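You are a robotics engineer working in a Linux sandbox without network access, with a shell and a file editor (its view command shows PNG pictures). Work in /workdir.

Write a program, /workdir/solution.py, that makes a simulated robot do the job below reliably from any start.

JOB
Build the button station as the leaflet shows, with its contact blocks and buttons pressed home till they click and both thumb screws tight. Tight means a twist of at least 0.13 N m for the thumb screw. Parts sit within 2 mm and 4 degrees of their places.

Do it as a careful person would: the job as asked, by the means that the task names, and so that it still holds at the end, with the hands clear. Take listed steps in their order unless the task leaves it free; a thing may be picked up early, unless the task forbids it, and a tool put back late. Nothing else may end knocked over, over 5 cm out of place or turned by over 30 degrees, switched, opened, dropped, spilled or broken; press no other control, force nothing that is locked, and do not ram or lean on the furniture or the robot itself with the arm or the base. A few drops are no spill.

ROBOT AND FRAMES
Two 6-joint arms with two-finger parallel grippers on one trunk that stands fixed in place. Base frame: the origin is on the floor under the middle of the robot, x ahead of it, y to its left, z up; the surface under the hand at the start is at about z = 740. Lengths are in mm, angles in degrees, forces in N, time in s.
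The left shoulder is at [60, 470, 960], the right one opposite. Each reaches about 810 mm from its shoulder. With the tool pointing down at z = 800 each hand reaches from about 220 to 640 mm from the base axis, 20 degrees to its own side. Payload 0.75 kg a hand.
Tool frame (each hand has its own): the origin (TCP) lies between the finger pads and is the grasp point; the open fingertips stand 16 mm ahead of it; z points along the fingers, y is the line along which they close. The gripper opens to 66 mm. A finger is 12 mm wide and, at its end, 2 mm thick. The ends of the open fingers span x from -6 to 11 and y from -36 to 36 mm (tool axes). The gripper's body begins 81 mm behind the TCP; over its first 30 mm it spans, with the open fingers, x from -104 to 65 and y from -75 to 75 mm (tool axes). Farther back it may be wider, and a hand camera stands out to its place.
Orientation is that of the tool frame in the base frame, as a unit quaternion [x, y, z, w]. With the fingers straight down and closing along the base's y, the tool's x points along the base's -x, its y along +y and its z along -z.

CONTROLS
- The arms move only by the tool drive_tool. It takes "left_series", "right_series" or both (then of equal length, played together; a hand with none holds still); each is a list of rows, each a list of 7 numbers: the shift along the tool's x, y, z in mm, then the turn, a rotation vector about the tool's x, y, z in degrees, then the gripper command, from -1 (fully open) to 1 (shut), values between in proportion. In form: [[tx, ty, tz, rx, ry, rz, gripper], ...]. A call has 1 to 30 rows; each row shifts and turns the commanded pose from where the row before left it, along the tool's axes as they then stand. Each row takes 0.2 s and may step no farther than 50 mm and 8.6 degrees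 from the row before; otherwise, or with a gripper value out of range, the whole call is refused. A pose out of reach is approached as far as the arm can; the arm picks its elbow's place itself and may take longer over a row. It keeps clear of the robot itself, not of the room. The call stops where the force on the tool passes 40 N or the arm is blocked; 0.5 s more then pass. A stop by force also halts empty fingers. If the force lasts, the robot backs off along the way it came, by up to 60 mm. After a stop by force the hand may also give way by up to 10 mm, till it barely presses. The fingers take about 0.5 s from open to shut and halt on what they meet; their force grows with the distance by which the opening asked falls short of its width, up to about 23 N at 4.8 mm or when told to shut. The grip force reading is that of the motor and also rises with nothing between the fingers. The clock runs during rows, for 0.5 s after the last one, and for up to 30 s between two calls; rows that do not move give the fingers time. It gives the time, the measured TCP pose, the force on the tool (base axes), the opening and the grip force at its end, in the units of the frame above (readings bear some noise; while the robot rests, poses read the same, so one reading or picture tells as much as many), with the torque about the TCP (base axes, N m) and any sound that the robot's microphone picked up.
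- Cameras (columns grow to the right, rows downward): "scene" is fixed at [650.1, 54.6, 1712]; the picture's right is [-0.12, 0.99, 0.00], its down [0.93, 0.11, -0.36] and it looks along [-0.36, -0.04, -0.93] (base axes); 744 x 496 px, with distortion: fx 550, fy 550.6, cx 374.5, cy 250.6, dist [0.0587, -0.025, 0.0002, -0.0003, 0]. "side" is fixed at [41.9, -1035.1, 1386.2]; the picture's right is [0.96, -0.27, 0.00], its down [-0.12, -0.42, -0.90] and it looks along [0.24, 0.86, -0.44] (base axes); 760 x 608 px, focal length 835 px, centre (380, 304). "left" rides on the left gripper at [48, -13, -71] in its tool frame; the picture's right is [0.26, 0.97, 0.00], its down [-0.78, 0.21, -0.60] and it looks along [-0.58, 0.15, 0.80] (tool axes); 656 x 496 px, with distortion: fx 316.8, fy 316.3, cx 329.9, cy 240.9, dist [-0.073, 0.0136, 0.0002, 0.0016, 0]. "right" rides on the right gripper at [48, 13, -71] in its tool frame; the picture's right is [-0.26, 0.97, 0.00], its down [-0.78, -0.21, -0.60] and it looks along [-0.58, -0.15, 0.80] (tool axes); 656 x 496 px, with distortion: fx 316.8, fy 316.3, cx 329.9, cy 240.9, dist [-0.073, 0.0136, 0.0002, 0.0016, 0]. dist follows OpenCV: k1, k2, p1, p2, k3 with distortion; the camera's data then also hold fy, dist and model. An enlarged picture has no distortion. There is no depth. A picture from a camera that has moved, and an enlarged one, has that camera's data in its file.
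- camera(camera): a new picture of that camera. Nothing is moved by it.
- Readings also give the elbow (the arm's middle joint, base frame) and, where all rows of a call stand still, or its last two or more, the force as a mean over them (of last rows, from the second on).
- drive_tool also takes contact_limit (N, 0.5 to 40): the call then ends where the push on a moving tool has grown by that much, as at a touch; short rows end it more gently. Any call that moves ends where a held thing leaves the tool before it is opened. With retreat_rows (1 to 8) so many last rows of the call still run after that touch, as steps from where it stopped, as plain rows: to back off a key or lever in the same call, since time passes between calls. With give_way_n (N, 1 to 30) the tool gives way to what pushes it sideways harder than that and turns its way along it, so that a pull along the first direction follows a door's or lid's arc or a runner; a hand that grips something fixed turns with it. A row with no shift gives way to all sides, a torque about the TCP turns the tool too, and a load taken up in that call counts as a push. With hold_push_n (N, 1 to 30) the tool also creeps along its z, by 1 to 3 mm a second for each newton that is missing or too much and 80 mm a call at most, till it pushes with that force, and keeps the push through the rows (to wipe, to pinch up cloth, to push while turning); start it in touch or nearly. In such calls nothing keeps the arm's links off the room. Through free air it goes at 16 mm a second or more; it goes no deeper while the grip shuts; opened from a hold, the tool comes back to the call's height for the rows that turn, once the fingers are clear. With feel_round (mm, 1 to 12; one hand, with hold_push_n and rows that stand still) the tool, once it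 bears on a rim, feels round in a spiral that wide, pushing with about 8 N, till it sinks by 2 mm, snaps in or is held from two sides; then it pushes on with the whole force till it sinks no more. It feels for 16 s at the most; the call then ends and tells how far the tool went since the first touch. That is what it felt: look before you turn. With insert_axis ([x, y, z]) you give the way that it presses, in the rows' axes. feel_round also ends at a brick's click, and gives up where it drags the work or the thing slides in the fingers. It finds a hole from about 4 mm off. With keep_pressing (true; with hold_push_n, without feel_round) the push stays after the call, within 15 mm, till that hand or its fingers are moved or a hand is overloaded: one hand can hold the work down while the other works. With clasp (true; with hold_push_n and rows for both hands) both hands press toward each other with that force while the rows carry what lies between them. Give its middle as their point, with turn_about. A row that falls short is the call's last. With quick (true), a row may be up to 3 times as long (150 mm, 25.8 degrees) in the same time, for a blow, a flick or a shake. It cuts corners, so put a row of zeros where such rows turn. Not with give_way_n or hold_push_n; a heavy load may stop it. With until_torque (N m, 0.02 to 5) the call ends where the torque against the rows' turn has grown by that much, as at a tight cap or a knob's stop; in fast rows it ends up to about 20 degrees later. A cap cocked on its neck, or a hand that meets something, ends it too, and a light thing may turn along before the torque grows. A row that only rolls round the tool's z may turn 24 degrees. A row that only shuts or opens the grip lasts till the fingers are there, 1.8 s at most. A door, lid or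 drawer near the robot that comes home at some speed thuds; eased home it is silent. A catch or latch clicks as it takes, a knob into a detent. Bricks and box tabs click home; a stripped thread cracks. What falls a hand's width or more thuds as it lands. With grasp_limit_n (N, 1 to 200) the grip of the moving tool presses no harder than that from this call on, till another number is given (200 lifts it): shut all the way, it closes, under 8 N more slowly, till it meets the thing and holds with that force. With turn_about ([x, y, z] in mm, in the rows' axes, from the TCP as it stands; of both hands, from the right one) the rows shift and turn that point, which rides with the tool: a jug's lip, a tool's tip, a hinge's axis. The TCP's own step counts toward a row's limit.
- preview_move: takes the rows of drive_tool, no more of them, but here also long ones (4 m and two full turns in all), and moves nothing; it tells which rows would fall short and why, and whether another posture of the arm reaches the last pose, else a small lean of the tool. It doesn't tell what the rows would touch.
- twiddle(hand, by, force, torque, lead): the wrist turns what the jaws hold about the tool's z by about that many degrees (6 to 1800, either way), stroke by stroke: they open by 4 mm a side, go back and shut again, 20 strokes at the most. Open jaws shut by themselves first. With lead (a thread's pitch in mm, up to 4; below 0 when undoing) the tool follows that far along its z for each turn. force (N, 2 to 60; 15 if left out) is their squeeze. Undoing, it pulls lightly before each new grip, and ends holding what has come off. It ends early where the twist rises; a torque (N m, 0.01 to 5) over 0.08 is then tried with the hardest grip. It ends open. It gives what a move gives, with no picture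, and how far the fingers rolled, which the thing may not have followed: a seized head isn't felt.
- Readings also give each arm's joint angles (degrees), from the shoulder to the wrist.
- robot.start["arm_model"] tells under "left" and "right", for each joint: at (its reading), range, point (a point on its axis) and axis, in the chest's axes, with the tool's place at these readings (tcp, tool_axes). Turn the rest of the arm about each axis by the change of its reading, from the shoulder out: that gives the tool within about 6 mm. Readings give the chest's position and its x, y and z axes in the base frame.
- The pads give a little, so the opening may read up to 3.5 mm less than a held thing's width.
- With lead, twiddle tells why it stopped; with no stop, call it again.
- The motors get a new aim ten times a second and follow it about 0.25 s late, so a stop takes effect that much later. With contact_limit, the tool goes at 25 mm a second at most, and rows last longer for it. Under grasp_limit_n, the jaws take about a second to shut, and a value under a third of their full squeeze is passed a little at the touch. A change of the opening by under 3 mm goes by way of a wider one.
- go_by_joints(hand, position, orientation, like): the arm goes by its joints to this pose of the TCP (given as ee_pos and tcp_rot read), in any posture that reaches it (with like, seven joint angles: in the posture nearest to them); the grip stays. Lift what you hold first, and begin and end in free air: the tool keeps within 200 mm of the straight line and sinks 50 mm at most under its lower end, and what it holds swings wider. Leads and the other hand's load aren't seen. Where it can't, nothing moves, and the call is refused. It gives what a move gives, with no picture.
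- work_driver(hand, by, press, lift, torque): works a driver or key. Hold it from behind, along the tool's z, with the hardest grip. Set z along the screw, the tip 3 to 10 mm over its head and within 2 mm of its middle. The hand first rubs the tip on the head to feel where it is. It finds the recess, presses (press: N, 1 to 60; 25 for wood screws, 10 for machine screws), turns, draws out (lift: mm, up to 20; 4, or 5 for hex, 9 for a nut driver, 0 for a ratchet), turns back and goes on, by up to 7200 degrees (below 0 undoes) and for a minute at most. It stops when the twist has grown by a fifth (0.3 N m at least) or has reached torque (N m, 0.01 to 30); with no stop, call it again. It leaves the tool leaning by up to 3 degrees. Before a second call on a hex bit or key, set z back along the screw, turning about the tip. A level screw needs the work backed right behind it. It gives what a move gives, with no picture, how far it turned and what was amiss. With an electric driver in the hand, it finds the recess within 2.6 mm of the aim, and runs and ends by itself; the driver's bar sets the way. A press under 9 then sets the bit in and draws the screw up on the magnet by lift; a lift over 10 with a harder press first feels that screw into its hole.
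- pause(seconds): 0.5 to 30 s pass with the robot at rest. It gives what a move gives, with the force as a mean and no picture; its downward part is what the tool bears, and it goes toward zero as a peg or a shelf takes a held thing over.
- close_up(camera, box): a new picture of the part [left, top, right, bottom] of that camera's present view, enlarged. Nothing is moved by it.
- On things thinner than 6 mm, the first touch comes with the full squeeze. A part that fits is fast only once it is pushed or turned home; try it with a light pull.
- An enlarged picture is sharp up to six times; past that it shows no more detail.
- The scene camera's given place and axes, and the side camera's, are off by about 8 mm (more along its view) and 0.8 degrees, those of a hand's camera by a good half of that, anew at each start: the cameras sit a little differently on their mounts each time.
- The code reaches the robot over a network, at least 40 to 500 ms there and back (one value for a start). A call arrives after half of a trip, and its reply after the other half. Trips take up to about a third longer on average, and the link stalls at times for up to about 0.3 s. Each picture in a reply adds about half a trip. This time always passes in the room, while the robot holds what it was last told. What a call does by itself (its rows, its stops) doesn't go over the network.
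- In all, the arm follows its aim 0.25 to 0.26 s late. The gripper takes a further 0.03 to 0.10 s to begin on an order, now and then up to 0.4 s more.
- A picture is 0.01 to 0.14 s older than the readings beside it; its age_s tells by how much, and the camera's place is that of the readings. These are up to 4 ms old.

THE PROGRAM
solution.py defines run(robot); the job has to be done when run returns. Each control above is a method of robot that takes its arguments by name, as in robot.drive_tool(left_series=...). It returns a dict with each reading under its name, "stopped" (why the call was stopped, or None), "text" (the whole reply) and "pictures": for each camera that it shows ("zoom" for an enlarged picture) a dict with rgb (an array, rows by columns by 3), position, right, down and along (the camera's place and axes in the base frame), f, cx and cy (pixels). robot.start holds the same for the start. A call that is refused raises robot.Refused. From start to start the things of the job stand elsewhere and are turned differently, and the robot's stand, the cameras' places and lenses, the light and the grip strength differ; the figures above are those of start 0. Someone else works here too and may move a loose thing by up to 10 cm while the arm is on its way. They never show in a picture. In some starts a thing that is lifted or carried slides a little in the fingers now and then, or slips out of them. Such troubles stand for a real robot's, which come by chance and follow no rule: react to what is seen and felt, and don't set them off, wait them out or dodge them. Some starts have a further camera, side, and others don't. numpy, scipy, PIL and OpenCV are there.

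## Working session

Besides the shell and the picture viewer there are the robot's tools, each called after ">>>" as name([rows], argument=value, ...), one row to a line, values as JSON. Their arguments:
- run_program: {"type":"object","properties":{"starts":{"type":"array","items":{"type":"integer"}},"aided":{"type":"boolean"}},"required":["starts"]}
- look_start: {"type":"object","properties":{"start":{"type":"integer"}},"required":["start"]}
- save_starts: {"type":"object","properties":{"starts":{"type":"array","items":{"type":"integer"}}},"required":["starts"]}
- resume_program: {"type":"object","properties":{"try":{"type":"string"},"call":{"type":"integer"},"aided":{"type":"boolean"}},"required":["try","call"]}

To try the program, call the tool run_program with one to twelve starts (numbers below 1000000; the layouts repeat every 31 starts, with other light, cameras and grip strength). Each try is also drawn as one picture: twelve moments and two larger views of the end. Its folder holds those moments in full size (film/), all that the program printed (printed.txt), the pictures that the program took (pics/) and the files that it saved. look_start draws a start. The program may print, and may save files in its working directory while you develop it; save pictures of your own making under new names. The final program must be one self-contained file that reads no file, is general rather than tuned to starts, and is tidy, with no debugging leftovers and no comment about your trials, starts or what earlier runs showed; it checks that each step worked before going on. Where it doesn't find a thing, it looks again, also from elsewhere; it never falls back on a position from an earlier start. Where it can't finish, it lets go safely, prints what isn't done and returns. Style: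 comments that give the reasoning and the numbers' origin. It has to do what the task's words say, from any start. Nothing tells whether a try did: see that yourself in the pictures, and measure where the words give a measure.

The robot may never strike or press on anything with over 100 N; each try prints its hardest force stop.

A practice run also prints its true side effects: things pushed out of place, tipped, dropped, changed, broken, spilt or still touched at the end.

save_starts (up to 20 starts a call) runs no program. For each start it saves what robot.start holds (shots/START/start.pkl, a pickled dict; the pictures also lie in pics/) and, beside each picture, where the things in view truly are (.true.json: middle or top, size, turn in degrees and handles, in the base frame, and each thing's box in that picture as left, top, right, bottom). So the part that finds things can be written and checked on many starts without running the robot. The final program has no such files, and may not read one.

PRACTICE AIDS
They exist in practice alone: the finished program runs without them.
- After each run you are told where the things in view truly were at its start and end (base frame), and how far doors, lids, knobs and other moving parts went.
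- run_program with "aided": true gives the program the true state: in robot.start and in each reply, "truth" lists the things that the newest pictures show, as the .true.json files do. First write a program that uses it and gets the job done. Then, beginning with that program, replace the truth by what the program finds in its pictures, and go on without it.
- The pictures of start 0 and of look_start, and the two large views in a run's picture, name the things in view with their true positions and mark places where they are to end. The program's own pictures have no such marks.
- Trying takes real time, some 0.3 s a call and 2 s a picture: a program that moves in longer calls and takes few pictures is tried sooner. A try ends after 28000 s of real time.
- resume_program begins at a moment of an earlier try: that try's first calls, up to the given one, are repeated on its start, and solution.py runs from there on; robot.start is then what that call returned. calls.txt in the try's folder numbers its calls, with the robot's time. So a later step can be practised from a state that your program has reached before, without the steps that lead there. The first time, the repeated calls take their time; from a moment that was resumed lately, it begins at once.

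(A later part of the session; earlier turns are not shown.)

```bash
cd /workdir; ls; ls src dev; wc -l src/*.py; cat src/a_geom.py src/b_mesh.py
```

```text
__pycache__
dev
pics
runs
shots
solution.py
src
start0
view
dev:
ba1.pkl
ba1.py
ba2.py
ba3.pkl
ba3.py
ba4.py
ba5.py
ba6.py
det1.py
e1.py
e2.py
e3.py
e4.py
e5.py
fg1.py
fg2.py
fg3.py
fg4.py
k.py
kin.pkl
kin0.py
leaf.py
lf1.py
lf2.py
lib.py
m0.py
mk.sh
mont.py
pd1.py
pv1.py
pv2.py
recorder.py
sheet.py
stat.py
t1.py
tr1.py
tr2.py
truth.pkl
views.pkl

src:
a_geom.py
b_mesh.py
c_kit.py
d_vision.py
e_world.py
f_find.py
  123 src/a_geom.py
  104 src/b_mesh.py
  127 src/c_kit.py
  224 src/d_vision.py
  164 src/e_world.py
  177 src/f_find.py
  919 total
import cv2
import numpy as np
from scipy.spatial.transform import Rotation

# ----------------------------------------------------------------------------------------------
# Poses (4 x 4 matrices, mm) and the arms' kinematics (degrees)
# ----------------------------------------------------------------------------------------------

X, Y, Z = np.eye(3)
inv = np.linalg.inv
norm = np.linalg.norm


def unit(v):
    return v / (norm(v, axis=-1, keepdims=True) + 1e-12)


def pose(R=None, p=(0, 0, 0)):
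    T = np.eye(4)
    if R is not None:
        T[:3, :3] = R
    T[:3, 3] = p
    return T


def rot(v):
    """Rotation matrix of a rotation vector in degrees."""
    return cv2.Rodrigues(np.radians(np.asarray(v, float)))[0]


def rotvec(R):
    return Rotation.from_matrix(R[:3, :3]).as_rotvec(degrees=True)


def turn(v):
    return pose(rot(v))


def shift(p):
    return pose(None, p)


def twist(v):
    """Pose of six numbers: a shift, then a rotation vector."""
    return pose(rot(v[3:6]), v[:3])


def untwist(T):
    return np.r_[T[:3, 3], rotvec(T)]


def apply(T, points):
    return np.asarray(points, float) @ T[:3, :3].T + T[:3, 3]


def angle(a, b):
    return float(np.degrees(np.arccos(np.clip(unit(a) @ unit(b), -1, 1))))


def heading(v):
    return float(np.degrees(np.arctan2(v[1], v[0])))


def align(a, b):
    """The least rotation that takes direction a to direction b."""
    axis = np.cross(a, b)
    if norm(axis) < 1e-9:
        axis = np.cross(a, X if abs(a[0]) < 0.9 else Y)
    return rot(unit(axis) * angle(a, b))


def frame(y, z, p):
    return pose(np.column_stack([np.cross(y, z), y, z]), p)


def nudge(T, v):
    """T shifted by v[:3] and turned about its own origin by v[3:], both in the outer axes."""
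    return pose(rot(v[3:6]) @ T[:3, :3], T[:3, 3] + v[:3])


# Link lengths and joint ranges are those of robot.start["arm_model"], turned back to zero angles.
# The left arm counts its three roll joints the other way round.
SIDE = {"left": -1, "right": 1}
ELBOW_OFFSET, UPPER_ARM, FOREARM, HAND_LENGTH = 59.55, 300.0, 300.0, 199.74
Q_LOW = np.array([-175, -104, 2, -175, -105, -175.0])
Q_HIGH = np.array([175, 70, 178, 175, 126, 175.0])


def shoulder(side):
    return np.array([60.0, -470.0 * SIDE[side], 960.0])


def links(side, q):
    """The frames after each of the six joints; the last one stands at the TCP."""
    s = SIDE[side]
    steps = ((Z * s, shoulder(side)), (Y, 0 * X), (Y, [ELBOW_OFFSET, 0, UPPER_ARM]),
             (Z * s, FOREARM * Z), (Y, 0 * X), (Z * s, HAND_LENGTH * Z))
    T, frames = np.eye(4), []
    for (axis, origin), value in zip(steps, q):
        T = T @ pose(rot(axis * value), origin)
        frames.append(T)
    return frames


def forward(side, q):
    return links(side, q)[-1]


def inverse(side, T):
    """Joint angles for a tool pose, elbow up and wrist bent downward; None if out of reach."""
    s = SIDE[side]
    w = T[:3, 3] - HAND_LENGTH * T[:3, 2] - shoulder(side)
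    upper, bend = np.hypot(ELBOW_OFFSET, UPPER_ARM), np.arctan2(ELBOW_OFFSET, UPPER_ARM)
    c = (w @ w - upper ** 2 - FOREARM ** 2) / (2 * upper * FOREARM)
    if abs(c) > 1:
        return None
    e = np.arccos(c)
    swing = np.arctan2(w[1], w[0])
    lift = (np.arctan2(np.hypot(w[0], w[1]), w[2]) - bend
            - np.arctan2(FOREARM * np.sin(e), upper + FOREARM * np.cos(e)))
    M = (rot(Z * np.degrees(swing)) @ rot(Y * np.degrees(lift + e + bend))).T @ T[:3, :3]
    return np.degrees([s * swing, lift, e + bend, s * np.arctan2(M[1, 2], M[0, 2]),
                       np.arccos(np.clip(M[2, 2], -1, 1)), s * np.arctan2(M[2, 1], -M[2, 0])])


# ----------------------------------------------------------------------------------------------
# Shapes: meshes of four-sided faces, which serve to predict what a camera sees
# ----------------------------------------------------------------------------------------------

# How each material looks on an upward face, with the table's grey scaled to 0.75.
PAINT = {
    "table": (0.75, 0.75, 0.75), "mat": (0.41, 0.51, 0.59), "wood": (0.72, 0.60, 0.44),
    "rim": (0.72, 0.74, 0.76), "inside": (0.53, 0.54, 0.55), "brass": (0.60, 0.46, 0.18),
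    "cover": (0.92, 0.91, 0.90), "yellow": (0.90, 0.76, 0.18), "hole": (0.25, 0.27, 0.29),
    "black": (0.17, 0.17, 0.18), "steel": (0.70, 0.70, 0.73), "finger": (0.15, 0.15, 0.16),
    "white": (0.90, 0.89, 0.89), "green": (0.24, 0.62, 0.31), "blue": (0.22, 0.36, 0.72),
    "red": (0.78, 0.20, 0.18), "paper": (0.90, 0.89, 0.88),
}
MATERIALS = list(PAINT)
COLOURS = np.array(list(PAINT.values()))


class Mesh:
    """A surface through rings of equally many points; paints[k] covers ring k to ring k + 1."""

    def __init__(self, rings, paints):
        rings = np.asarray(rings, float)
        count, n = rings.shape[:2]
        self.points = rings.reshape(-1, 3)
        band, i = np.divmod(np.arange((count - 1) * n), n)
        j = (i + 1) % n
        self.faces = np.stack([band * n + i, band * n + j, band * n + n + j, band * n + n + i], 1)
        c = self.points[self.faces]
        self.normals = unit(np.cross(c[:, 2] - c[:, 0], c[:, 3] - c[:, 1]))
        self.paint = np.array([MATERIALS.index(p) for p in paints])[band]
        face = np.arange(len(band))
        # An edge is (point, point, face, face); on an open border both faces are the same.
        edges = np.vstack([
            np.stack([*self.faces.T[[0, 1]], face, np.where(band > 0, face - n, face)], 1),
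            np.stack([*self.faces.T[[3, 2]], face, face], 1)[-n:],
            np.stack([*self.faces.T[[1, 2]], face, band * n + j], 1)])
        self.edges = edges[norm(self.points[edges[:, 0]] - self.points[edges[:, 1]], axis=1) > 1e-6]
        a, b = self.edges[:, 2], self.edges[:, 3]
        self.sharp = ((a == b) | (self.paint[a] != self.paint[b])
                      | ((self.normals[a] * self.normals[b]).sum(1) < 0.6))
        self.centre = (self.points.min(0) + self.points.max(0)) / 2
        self.radius = norm(self.points - self.centre, axis=1).max()


def lathe(profile, at=(0, 0, 0), n=24, axes=np.eye(3)):
    """A turned shape. The profile's (radius, z, paint) run outward below and inward on top."""
    a = np.arange(n) * 2 * np.pi / n
    # The corners lie a little outside the circle, so that the sides straddle it.
    circle = np.stack([np.cos(a), np.sin(a), 0 * a], 1) * 2 / (1 + np.cos(np.pi / n))
    return Mesh([(circle * r + z * Z) @ axes.T + at for r, z, _ in profile],
                [p[2] for p in profile[:-1]])


def slab(profile, at=(0, 0, 0), n=1):
    """The same for rectangles: (half x, half y, corner radius, z, paint), n points a corner."""
    a = np.radians(np.add.outer([0, 90, 180, 270], np.linspace(0, 90, n))).ravel()
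    signs = np.repeat([[1, 1], [-1, 1], [-1, -1], [1, -1]], n, axis=0)
    arc = np.stack([np.cos(a), np.sin(a)], 1)
    return Mesh([np.c_[signs * [hx - r, hy - r] + r * arc, np.full(4 * n, z)] + at
                 for hx, hy, r, z, _ in profile], [p[4] for p in profile[:-1]])


def box(hx, hy, z0, z1, paint, at=(0, 0, 0)):
    return slab([(0, 0, 0, z0, paint), (hx, hy, 0, z0, paint), (hx, hy, 0, z1, paint),
                 (0, 0, 0, z1, paint)], at)


def cast(items, rays):
    """What each ray from the camera meets first: depth, item number, paint and normal.

    items are (meshes, pose in the camera's frame); rays have z = 1.
    """
    depth = np.full(len(rays), np.inf)
    owner, paint = np.full(len(rays), -1), np.zeros(len(rays), int)
    normal = np.zeros((len(rays), 3))
    ways = unit(rays)
    for k, (meshes, T) in enumerate(items):
        for m in meshes:
            c = apply(T, m.centre)
            gap = c @ c - m.radius ** 2
            near = np.arange(len(rays)) if gap < 0 else np.flatnonzero(ways @ c > np.sqrt(gap))
            if not len(near):
                continue
            corners, normals = apply(T, m.points)[m.faces], m.normals @ T[:3, :3].T
            offsets = (corners[:, 0] * normals).sum(1)
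            front = np.flatnonzero(offsets < -1e-6)
            if not len(front):
                continue
            corners, own = corners[front].astype(np.float32), rays[near].astype(np.float32)
            # A ray meets a face if it lies inside the four planes through the eye and its sides.
            walls = np.cross(corners, np.roll(corners, -1, 1) - corners)
            inside = own @ walls[:, 0].T <= 0
            for side in (1, 2, 3):
                inside &= own @ walls[:, side].T <= 0
            i, f = np.nonzero(inside)
            i, f = near[i], front[f]
            d = offsets[f] / np.minimum((rays[i] * normals[f]).sum(1), -1e-9)
            order = np.argsort(-d)
            order = order[d[order] < depth[i[order]]]
            i, f = i[order], f[order]
            depth[i], owner[i], paint[i], normal[i] = d[order], k, m.paint[f], normals[f]
    return depth, owner, paint, normal
```

```bash
cd /workdir; cat src/c_kit.py src/d_vision.py
```

```text
# ----------------------------------------------------------------------------------------------
# The kit and the hand. Sizes were measured on enlarged pictures.
# ----------------------------------------------------------------------------------------------

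# The board's frame has the base frame's axes and lies on the floor under the middle of the board.
TABLE_Z, BOARD_Z = 740.0, 748.6
BOARD_HALF = np.array([140.0, 320.0])
TABLE_EDGE = -210.0
POSTS = [np.array([100.0, y, BOARD_Z]) for y in (-170.0, 170.0)]
STATION = np.array([-60.0, 0.0, BOARD_Z])

# The station's frame lies in the middle of the base's underside, with y toward the cable gland.
# The leaflet's order from the gland on is white, green, blue, and red in the yellow ring.
SLOT_Y = {"red": -63.0, "blue": -21.0, "green": 21.0, "white": 63.0}
SCREW_Y = (-101.0, 101.0)
FLOOR, POCKET_TOP, LEDGE, RIM, COVER_TOP = 3.0, 9.7, 16.0, 22.0, 52.0

BOARD = [slab([(*BOARD_HALF, 0, TABLE_Z, "wood"), (*BOARD_HALF, 0, 748.1, "wood"),
               (134.2, 314.2, 0, 748.1, "mat"), (134.2, 314.2, 0, BOARD_Z, "mat"),
               (0, 0, 0, BOARD_Z, "mat")])]
BOARD += [lathe([(16, 0, "wood"), (16, 3, "wood"), (9, 3, "wood"), (9, 46, "wood"),
                 (3.5, 46, "hole"), (0, 46, "hole")], post) for post in POSTS]
BOARD += [box(hx, hy, 0, 6.9, "wood", STATION + [sx * x, sy * y, 0])
          for hx, hy, x, y in ((4.9, 18.3, 34.8, 108.5), (7.8, 4.9, 22.1, 121.9))
          for sx in (1, -1) for sy in (1, -1)]

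BASE = [slab([(29, 116, 5, 0, "rim"), (29, 116, 5, LEDGE, "rim"), (25.5, 112.5, 3, LEDGE, "rim"),
              (25.5, 112.5, 3, RIM, "rim"), (22.4, 109.4, 2, RIM, "inside"),
              (22.4, 109.4, 2, FLOOR, "inside"), (0, 0, 0, FLOOR, "inside")], n=4),
        lathe([(7.5, 0, "black"), (7.5, 13, "black"), (4, 18, "black"), (0, 18, "black")],
              [0, 116, 9], 12, rot(-90 * X))]
BASE += [slab([(20.4, 12.4, 0, FLOOR, "inside"), (20.4, 12.4, 0, POCKET_TOP, "inside"),
               (17.1, 9.1, 0, POCKET_TOP, "inside"), (17.1, 9.1, 0, FLOOR, "inside")], y * Y)
         for y in SLOT_Y.values()]
BASE += [lathe([(6.9, FLOOR, "brass"), (6.9, 21.6, "brass"), (0, 21.6, "brass")], y * Y)
         for y in SCREW_Y]

# The leaflet's frame lies in the middle of its foot; it leans back by 30 degrees. The four
# largest red dots printed on it serve to find it.
LEAFLET = [Mesh([[[x, y, 0], [x + 153, y, 265], [x + 196, y, 0], [x + 98, y, 0]]
                 for x, y in ((0, 210), (0, -210))], ["paper"])]
LEAFLET_DOTS = np.array([[34, -165, 60], [51, -9, 90], [43, 129, 75], [103, 29, 181]])


def block_meshes(colour):
    return [slab([(0, 0, 0, 0, "black"), (17, 8.9, 0, 0, "black"), (17, 8.9, 0, 12, colour),
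                  (17, 8.9, 0, 27.5, colour), (0, 0, 0, 27.5, colour)]),
            box(3.9, 2.9, 27.5, 30.6, colour)]


def button_meshes(colour):
    return [lathe([(0, 0, "black"), (9.8, 0, "black"), (10.8, 1.5, "black"), (10.8, 14, "steel"),
                   (14.4, 14, "steel"), (14.4, 23, "steel"), (11.7, 23, colour),
                   (11.7, 28.2, colour), (9.7, 28.7, colour), (0, 29, colour)])]


def mushroom_meshes(colour):
    return [lathe([(0, 0, "black"), (9.7, 0, "black"), (10.7, 1.5, "black"), (10.7, 14, "black"),
                   (14.3, 14, "black"), (14.3, 22, colour), (17.8, 22, colour), (17.8, 31.9, colour),
                   (12, 35.2, colour), (0, 37, colour)])]


def screw_meshes(colour):
    return [lathe([(0, 0, "steel"), (1.4, 0, "steel"), (2.2, 1, "steel"), (2.2, 42, "steel")], n=8),
            lathe([(0, 42, colour), (5.8, 42, colour), (5.8, 46, colour), (9.75, 46, colour),
                   (9.75, 57.8, colour), (0, 57.8, colour)], n=16)]


def cover_meshes(colour):
    def disc(radius, y, paint, z=35.7):
        return lathe([(radius, z, paint), (0, z, paint)], y * Y)
    return ([slab([(29, 116, 5, 0.6, colour), (29, 116, 5, 34.1, colour),
                   (27.5, 114.5, 3.5, 35.6, colour), (0, 0, 0, 35.6, colour)], n=4),
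             disc(20.45, SLOT_Y["red"], "yellow", 35.65)]
            + [disc(10.9, y, "hole") for y in SLOT_Y.values()] + [disc(2.75, y, "hole") for y in SCREW_Y])


class Kind:
    """A sort of part. Its frame lies in the middle of its underside, as it sits in the station.

    centre: the point by which it is looked for.
    rests: how it can lie, as (rotation vector, the yaw after which it looks the same again).
    spins: the turns about its own z that leave it as it is.
    """

    def __init__(self, make, colours, centre, rests, spins):
        self.meshes = {colour: make(colour) for colour in colours}
        self.shape = self.meshes[colours[0]]
        self.points = np.vstack([m.points for m in self.shape])
        self.centre, self.rests = np.array(centre, float), rests
        self.radius = norm(self.points - self.centre, axis=1).max()
        self.spins = np.array([turn(Z * a) for a in spins])
        self.round = len(spins) > 2

    def resting(self, R, xy, z):
        """The pose with this rotation that has its centre over xy and its lowest point at z."""
        return pose(R, [*(xy - (R @ self.centre)[:2]), z - (self.points @ R[2]).min()])


EVERY_WAY = range(0, 360, 15)
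BLOCK = Kind(block_meshes, list(SLOT_Y), 15 * Z,
             [(0 * X, 180), (90 * X, 360), (90 * Y, 360), (180 * X, 180)], (0, 180))
BUTTON = Kind(button_meshes, ["blue", "green", "white"], 18 * Z,
              [(0 * Y, 1), (74 * Y, 360), (180 * Y, 1)], EVERY_WAY)
MUSHROOM = Kind(mushroom_meshes, ["red"], 22 * Z, [(0 * Y, 1), (71 * Y, 360), (163 * Y, 360)], EVERY_WAY)
SCREW = Kind(screw_meshes, ["black"], 52 * Z, [(90 * Y, 360), (80 * Y, 360), (180 * Y, 1)], EVERY_WAY)
COVER = Kind(cover_meshes, ["cover"], [0, SLOT_Y["red"], 35], [(0 * X, 360)], (0,))


def finger_meshes(sign):
    """A finger's wedge, and the part behind it. Its tip touches the plane y = 0."""
    def loft(*sections):
        rings = [np.array([(x1, y0, z), (x1, y1, z), (x0, y1, z), (x0, y0, z)])[::sign] * [1, sign, 1]
                 for z, x0, x1, y0, y1 in sections]
        return [Mesh(rings + [np.tile(rings[-1].mean(0), (4, 1))], ["finger"] * len(rings))]
    return (loft((-35, -20, 18.3, 5.1, 24.5), (16, -1.8, 8.2, 0, 1.8)),
            loft((-80, -34, 30, 6, 33), (-54, -34, 34, 6, 33), (-40, -22.5, 20.5, 5.2, 27.5),
                 (-33.5, -20.2, 18.7, 4.6, 24.5)))


FINGERS = {sign: finger_meshes(sign) for sign in (1, -1)}
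# Where each hand's camera is said to sit, in its tool frame.
MOUNT = {side: pose(Rotation.from_matrix([[-0.2567 * s, -0.7753, -0.5771], [0.9665, -0.206 * s, -0.1531 * s],
                                          [0, -0.597, 0.8022]]).as_matrix(), [47.9, 12.75 * s, -71.4])
         for side, s in SIDE.items()}


# ----------------------------------------------------------------------------------------------
# Pictures, and fitting the shapes' edges to them
# ----------------------------------------------------------------------------------------------

class Picture:
    """A picture without distortion, its colours scaled by the camera's gain."""

    def __init__(self, data, gain=None):
        self.f, self.c = float(data["f"]), np.array([data["cx"], data["cy"]]) - 0.5
        self.told = pose(np.column_stack([data["right"], data["down"], data["along"]]),
                         data["position"])
        self.told[:3, :3] = Rotation.from_matrix(self.told[:3, :3]).as_matrix()
        self.pose = self.told
        rgb = np.asarray(data["rgb"], np.float32) / 255
        self.size = np.array(rgb.shape[1::-1])
        self.valid = np.ones(rgb.shape[:2], np.uint8)
        if "dist" in data:
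            K = np.array([[self.f, 0, self.c[0]], [0, self.f, self.c[1]], [0, 0, 1]])
            lens = K * [[1, 1, 1], [1, data.get("fy", self.f) / self.f, 1], [1, 1, 1]]
            maps = cv2.initUndistortRectifyMap(lens, np.asarray(data["dist"], float), None, K,
                                               tuple(self.size.tolist()), cv2.CV_32FC1)
            rgb = cv2.remap(rgb, *maps, cv2.INTER_CUBIC, borderMode=cv2.BORDER_REPLICATE)
            self.valid = cv2.remap(self.valid, *maps, cv2.INTER_NEAREST)
        self.raw = rgb
        self.set_gain(np.ones(3) if gain is None else gain)

    def set_gain(self, gain):
        self.gain = gain
        self.rgb = cv2.GaussianBlur(self.raw / gain.astype(np.float32), (0, 0), 0.7)

    def project(self, points):
        return points[..., :2] / np.maximum(points[..., 2:], 1.0) * self.f + self.c

    def pixel(self, points):
        return self.project(apply(inv(self.pose), points))

    def rays(self, uv):
        return np.concatenate([(uv - self.c) / self.f, np.ones_like(uv[..., :1])], -1)

    def contains(self, uv, margin=3):
        return np.all((uv > margin) & (uv < self.size - 1 - margin), -1)

    def at(self, uv, image=None):
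        """Colours at pixel positions (rows by columns by 2)."""
        return cv2.remap(self.rgb if image is None else image, uv.astype(np.float32), None,
                         cv2.INTER_LINEAR, borderMode=cv2.BORDER_REPLICATE)

    def look(self, paint, normal):
        """The colour to expect: the light comes from above, so sides are darker than tops."""
        shade = 0.65 + 0.35 * np.maximum(normal @ self.pose[2, :3], -0.4)
        return np.minimum(COLOURS[paint] * shade[..., None], 1 / self.gain)

    def draw(self, items, uv):
        """For a grid of pixels: the number of the item seen there, its paint and its normal."""
        _, owner, paint, normal = cast(items, self.rays(uv.reshape(-1, 2)))
        normal[owner < 0] = self.pose[2, :3]
        return owner.reshape(uv.shape[:2]), paint.reshape(uv.shape[:2]), normal.reshape(*uv.shape[:2], 3)

    def grid(self, step):
        return np.stack(np.meshgrid(*(np.arange(step / 2, n - 1, step) for n in self.size)), -1)

    def on_level(self, uv, z):
        """Where the rays through these pixels meet the height z; far off if they never do."""
        ways = self.rays(uv) @ self.pose[:3, :3].T
        return self.pose[:3, 3] + ways * (z - self.pose[2, 3]) / np.minimum(ways[..., 2:], -0.02)


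def mismatch(seen, expected):
    """How unlike two colours are, in squared standard deviations.

    Shade changes brightness by a third or so, but hardly the shares of red, green and blue.
    """
    seen, expected = seen + 0.06, expected + 0.06
    a, b = seen.sum(-1, keepdims=True), expected.sum(-1, keepdims=True)
    return ((seen / a - expected / b) ** 2).sum(-1) / 0.05 ** 2 + np.log(a / b)[..., 0] ** 2 / 0.33 ** 2


class Edges:
    """Points on the visible edges of some items, with the colours expected on either side."""

    def __init__(self, picture, items, used, spacing):
        owners, local, ways = [], [], []
        for k in used:
            meshes, T = items[k]
            eye = inv(T)[:3, 3]
            for m in meshes:
                facing = ((eye - m.points[m.faces[:, 0]]) * m.normals).sum(1) > 0
                a, b = facing[m.edges[:, 2]], facing[m.edges[:, 3]]
                e = m.edges[(a != b) | (a & m.sharp)]
                p, way = m.points[e[:, 0]], m.points[e[:, 1]] - m.points[e[:, 0]]
                ends = apply(T, np.stack([p, p + way]))
                reach = np.maximum(ends[..., 2].mean(0), 60)
                length = norm(np.cross(unit(ends.mean(0)), ends[1] - ends[0]), axis=1)
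                # Spread the points evenly along the edges laid end to end.
                run = np.r_[0, np.cumsum(length * picture.f / reach)]
                s = np.arange(spacing / 2, run[-1], spacing)
                i = np.searchsorted(run, s) - 1
                local.append(p[i] + way[i] * ((s - run[i]) / np.diff(run)[i])[:, None])
                ways.append(unit(way[i]))
                owners.append(np.full(len(i), k))
        self.owner, self.local = np.concatenate(owners), np.vstack(local)
        points = self.points(items)
        uv = picture.project(points)
        way = unit(picture.project(self.points(items, np.vstack(ways) * 0.1)) - uv)
        keep = np.flatnonzero(picture.contains(uv, 5) & (points[:, 2] > 15))
        uv, z, across = uv[keep], points[keep, 2], way[keep, ::-1] * [1, -1]
        probes = np.vstack([uv - 1.8 * across, uv + 1.8 * across])
        depth, owner, paint, normal = cast(items, picture.rays(probes))
        normal[owner < 0] = picture.pose[2, :3]
        sides = picture.look(paint, normal).reshape(2, -1, 3)
        depth, owner = depth.reshape(2, -1), owner.reshape(2, -1)
        # An edge is hidden if something else is nearer on one side, or its own item on both.
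        nearer = depth < z - 1.5 - 4 * z / picture.f
        hidden = nearer.all(0) | (nearer & (owner != self.owner[keep])).any(0)
        step = sides[1] - sides[0]
        good = ~hidden & (norm(step, axis=1) > 0.12)
        self.owner, self.local = self.owner[keep][good], self.local[keep][good]
        self.across, self.sides, self.step = across[good], sides[:, good], step[good]
        self.picture, self.depth = picture, z[good]

    def points(self, items, offset=0):
        T = np.array([item[1] for item in items])[self.owner]
        return np.einsum("nij,nj->ni", T[:, :3, :3], self.local + offset) + T[:, :3, 3]

    def pixels(self, items):
        return self.picture.project(self.points(items))

    def match(self, uv, reach):
        """Search across each edge for the step in colour; gives its offset and a weight."""
        s = np.arange(-reach - 4, reach + 5)
        line = uv[:, None] + s[:, None] * self.across[:, None]
        beside = self.across[:, None, ::-1] * [1.5, -1.5]
        colour = sum(self.picture.at(line + k * beside) for k in (-1, 0, 1)) / 3
        slope = np.einsum("nsc,nc->ns", colour[:, 2:] - colour[:, :-2], unit(self.step))
        before, here, after = slope[:, 2:-4], slope[:, 3:-3], slope[:, 4:-2]
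        unlike = (mismatch(colour[:, 1:-7], self.sides[0][:, None])
                  + mismatch(colour[:, 7:-1], self.sides[1][:, None]))
        strength = np.clip(here / (0.2 * norm(self.step, axis=1)[:, None] + 0.02), 0, 1)
        quality = strength ** 2 / (1 + (unlike / 7) ** 2) * ((here >= before) & (here > after))
        quality *= self.picture.contains(line[:, 4:-4])
        merit = quality * np.sqrt(np.abs(here)) * np.exp(-(s[4:-4] / reach) ** 2)
        i, best = np.arange(len(uv)), merit.argmax(1)
        a, b, c = before[i, best], here[i, best], after[i, best]
        return s[4:-4][best] + 0.5 * (c - a) / np.maximum(2 * b - a - c, 1e-6), quality[i, best]


class Fit:
    """Finds n numbers x so that the items of place(x) line up with the pictures.

    place(x) gives for each picture a list of (meshes, pose in the camera's frame). The first
    `used` of them are fitted and the others only hide them or lie behind. x is scaled so that 1 is
    what each number may well be off by; that keeps what a picture cannot tell near its guess.
    """

    def __init__(self, pictures, place, n, used=1, spacing=7):
        self.pictures, self.place, self.used, self.spacing = pictures, place, used, spacing
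        self.x = np.zeros(n)
        self.support, self.count, self.information = 0.0, 0, np.eye(n)

    def edges(self, spacing):
        return [Edges(p, items, range(self.used), spacing)
                for p, items in zip(self.pictures, self.place(self.x))]

    def linear(self, edges):
        """Where the edge points show, and how they move with x."""
        def pixels(x):
            return np.vstack([e.pixels(items) for e, items in zip(edges, self.place(x))])
        uv = pixels(self.x)
        return uv, np.stack([pixels(self.x + 0.01 * d) - uv for d in np.eye(len(self.x))], 2) * 100

    def search(self, rounds=5, tries=600):
        """For a poor guess: try many x on blurred gradients, narrowing round the best ones."""
        rng = np.random.default_rng(0)
        picture, spread = self.pictures[0], np.eye(len(self.x))
        for _ in range(rounds):
            e = self.edges(self.spacing * 2)[0]
            if len(e.owner) < 8:
                break
            uv, J = self.linear([e])
            pick = rng.permutation(len(uv))[:220]
            steps = rng.multivariate_normal(0 * self.x, spread, tries)
            moves = np.einsum("nik,tk->tni", J[pick], steps)
            blur = float(np.clip(0.25 * moves.std(), 1.0, 6.0))
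            soft = cv2.GaussianBlur(picture.rgb, (0, 0), blur)
            spots = uv[pick] + moves
            a, b = (picture.at(spots + k * 1.3 * blur * e.across[pick], soft) for k in (-1, 1))
            agree = np.clip(((b - a) * e.step[pick]).sum(-1) / (e.step[pick] ** 2).sum(-1), -0.1, 0.5)
            unlike = mismatch(a, e.sides[0, pick]) + mismatch(b, e.sides[1, pick])
            score = (agree / (1 + unlike / 10) * picture.contains(spots)).mean(1)
            score *= np.exp(-0.01 * ((self.x + steps) ** 2).sum(1))
            best = steps[np.argsort(-score)[:tries // 25]]
            self.x = self.x + best[:5].mean(0)
            spread = np.cov(best.T) + 0.1 * spread
        return self

    def refine(self, reaches=(10, 5, 3)):
        """Robust least squares on the edges found within a shrinking reach (pixels)."""
        for reach in reaches:
            edges = [e for e in self.edges(self.spacing)]
            self.count = sum(len(e.owner) for e in edges)
            if self.count < 6:
                self.support = 0.0
                break
            uv, J = self.linear(edges)
            parts = np.split(uv, np.cumsum([len(e.owner) for e in edges])[:-1])
            found = [e.match(p, reach) for e, p in zip(edges, parts) if len(p)]
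            offset, quality = (np.concatenate(v) for v in zip(*found))
            A = np.einsum("ni,nik->nk", np.vstack([e.across for e in edges]), J)
            # An edge is good to half a pixel, and the shapes to a fifth of a millimetre.
            sigma = np.concatenate([np.hypot(0.5, 0.2 * e.picture.f / e.depth) for e in edges])
            step = 0 * self.x
            for width in np.geomspace(reach, 1.5, 6):
                miss = offset - A @ step
                weight = quality / (1 + (miss / np.maximum(width, 1.5 * sigma)) ** 2) ** 2
                # Neighbouring points err alike, so each counts for a quarter only.
                W = A.T * (0.25 * weight / sigma ** 2)
                self.information = W @ A + np.eye(len(step))
                step = np.linalg.solve(self.information, W @ offset - self.x)
            self.x = self.x + step
            self.support = float(weight.mean())
            self.detail = edges, uv + J @ step, offset - A @ step, weight
        return self
```

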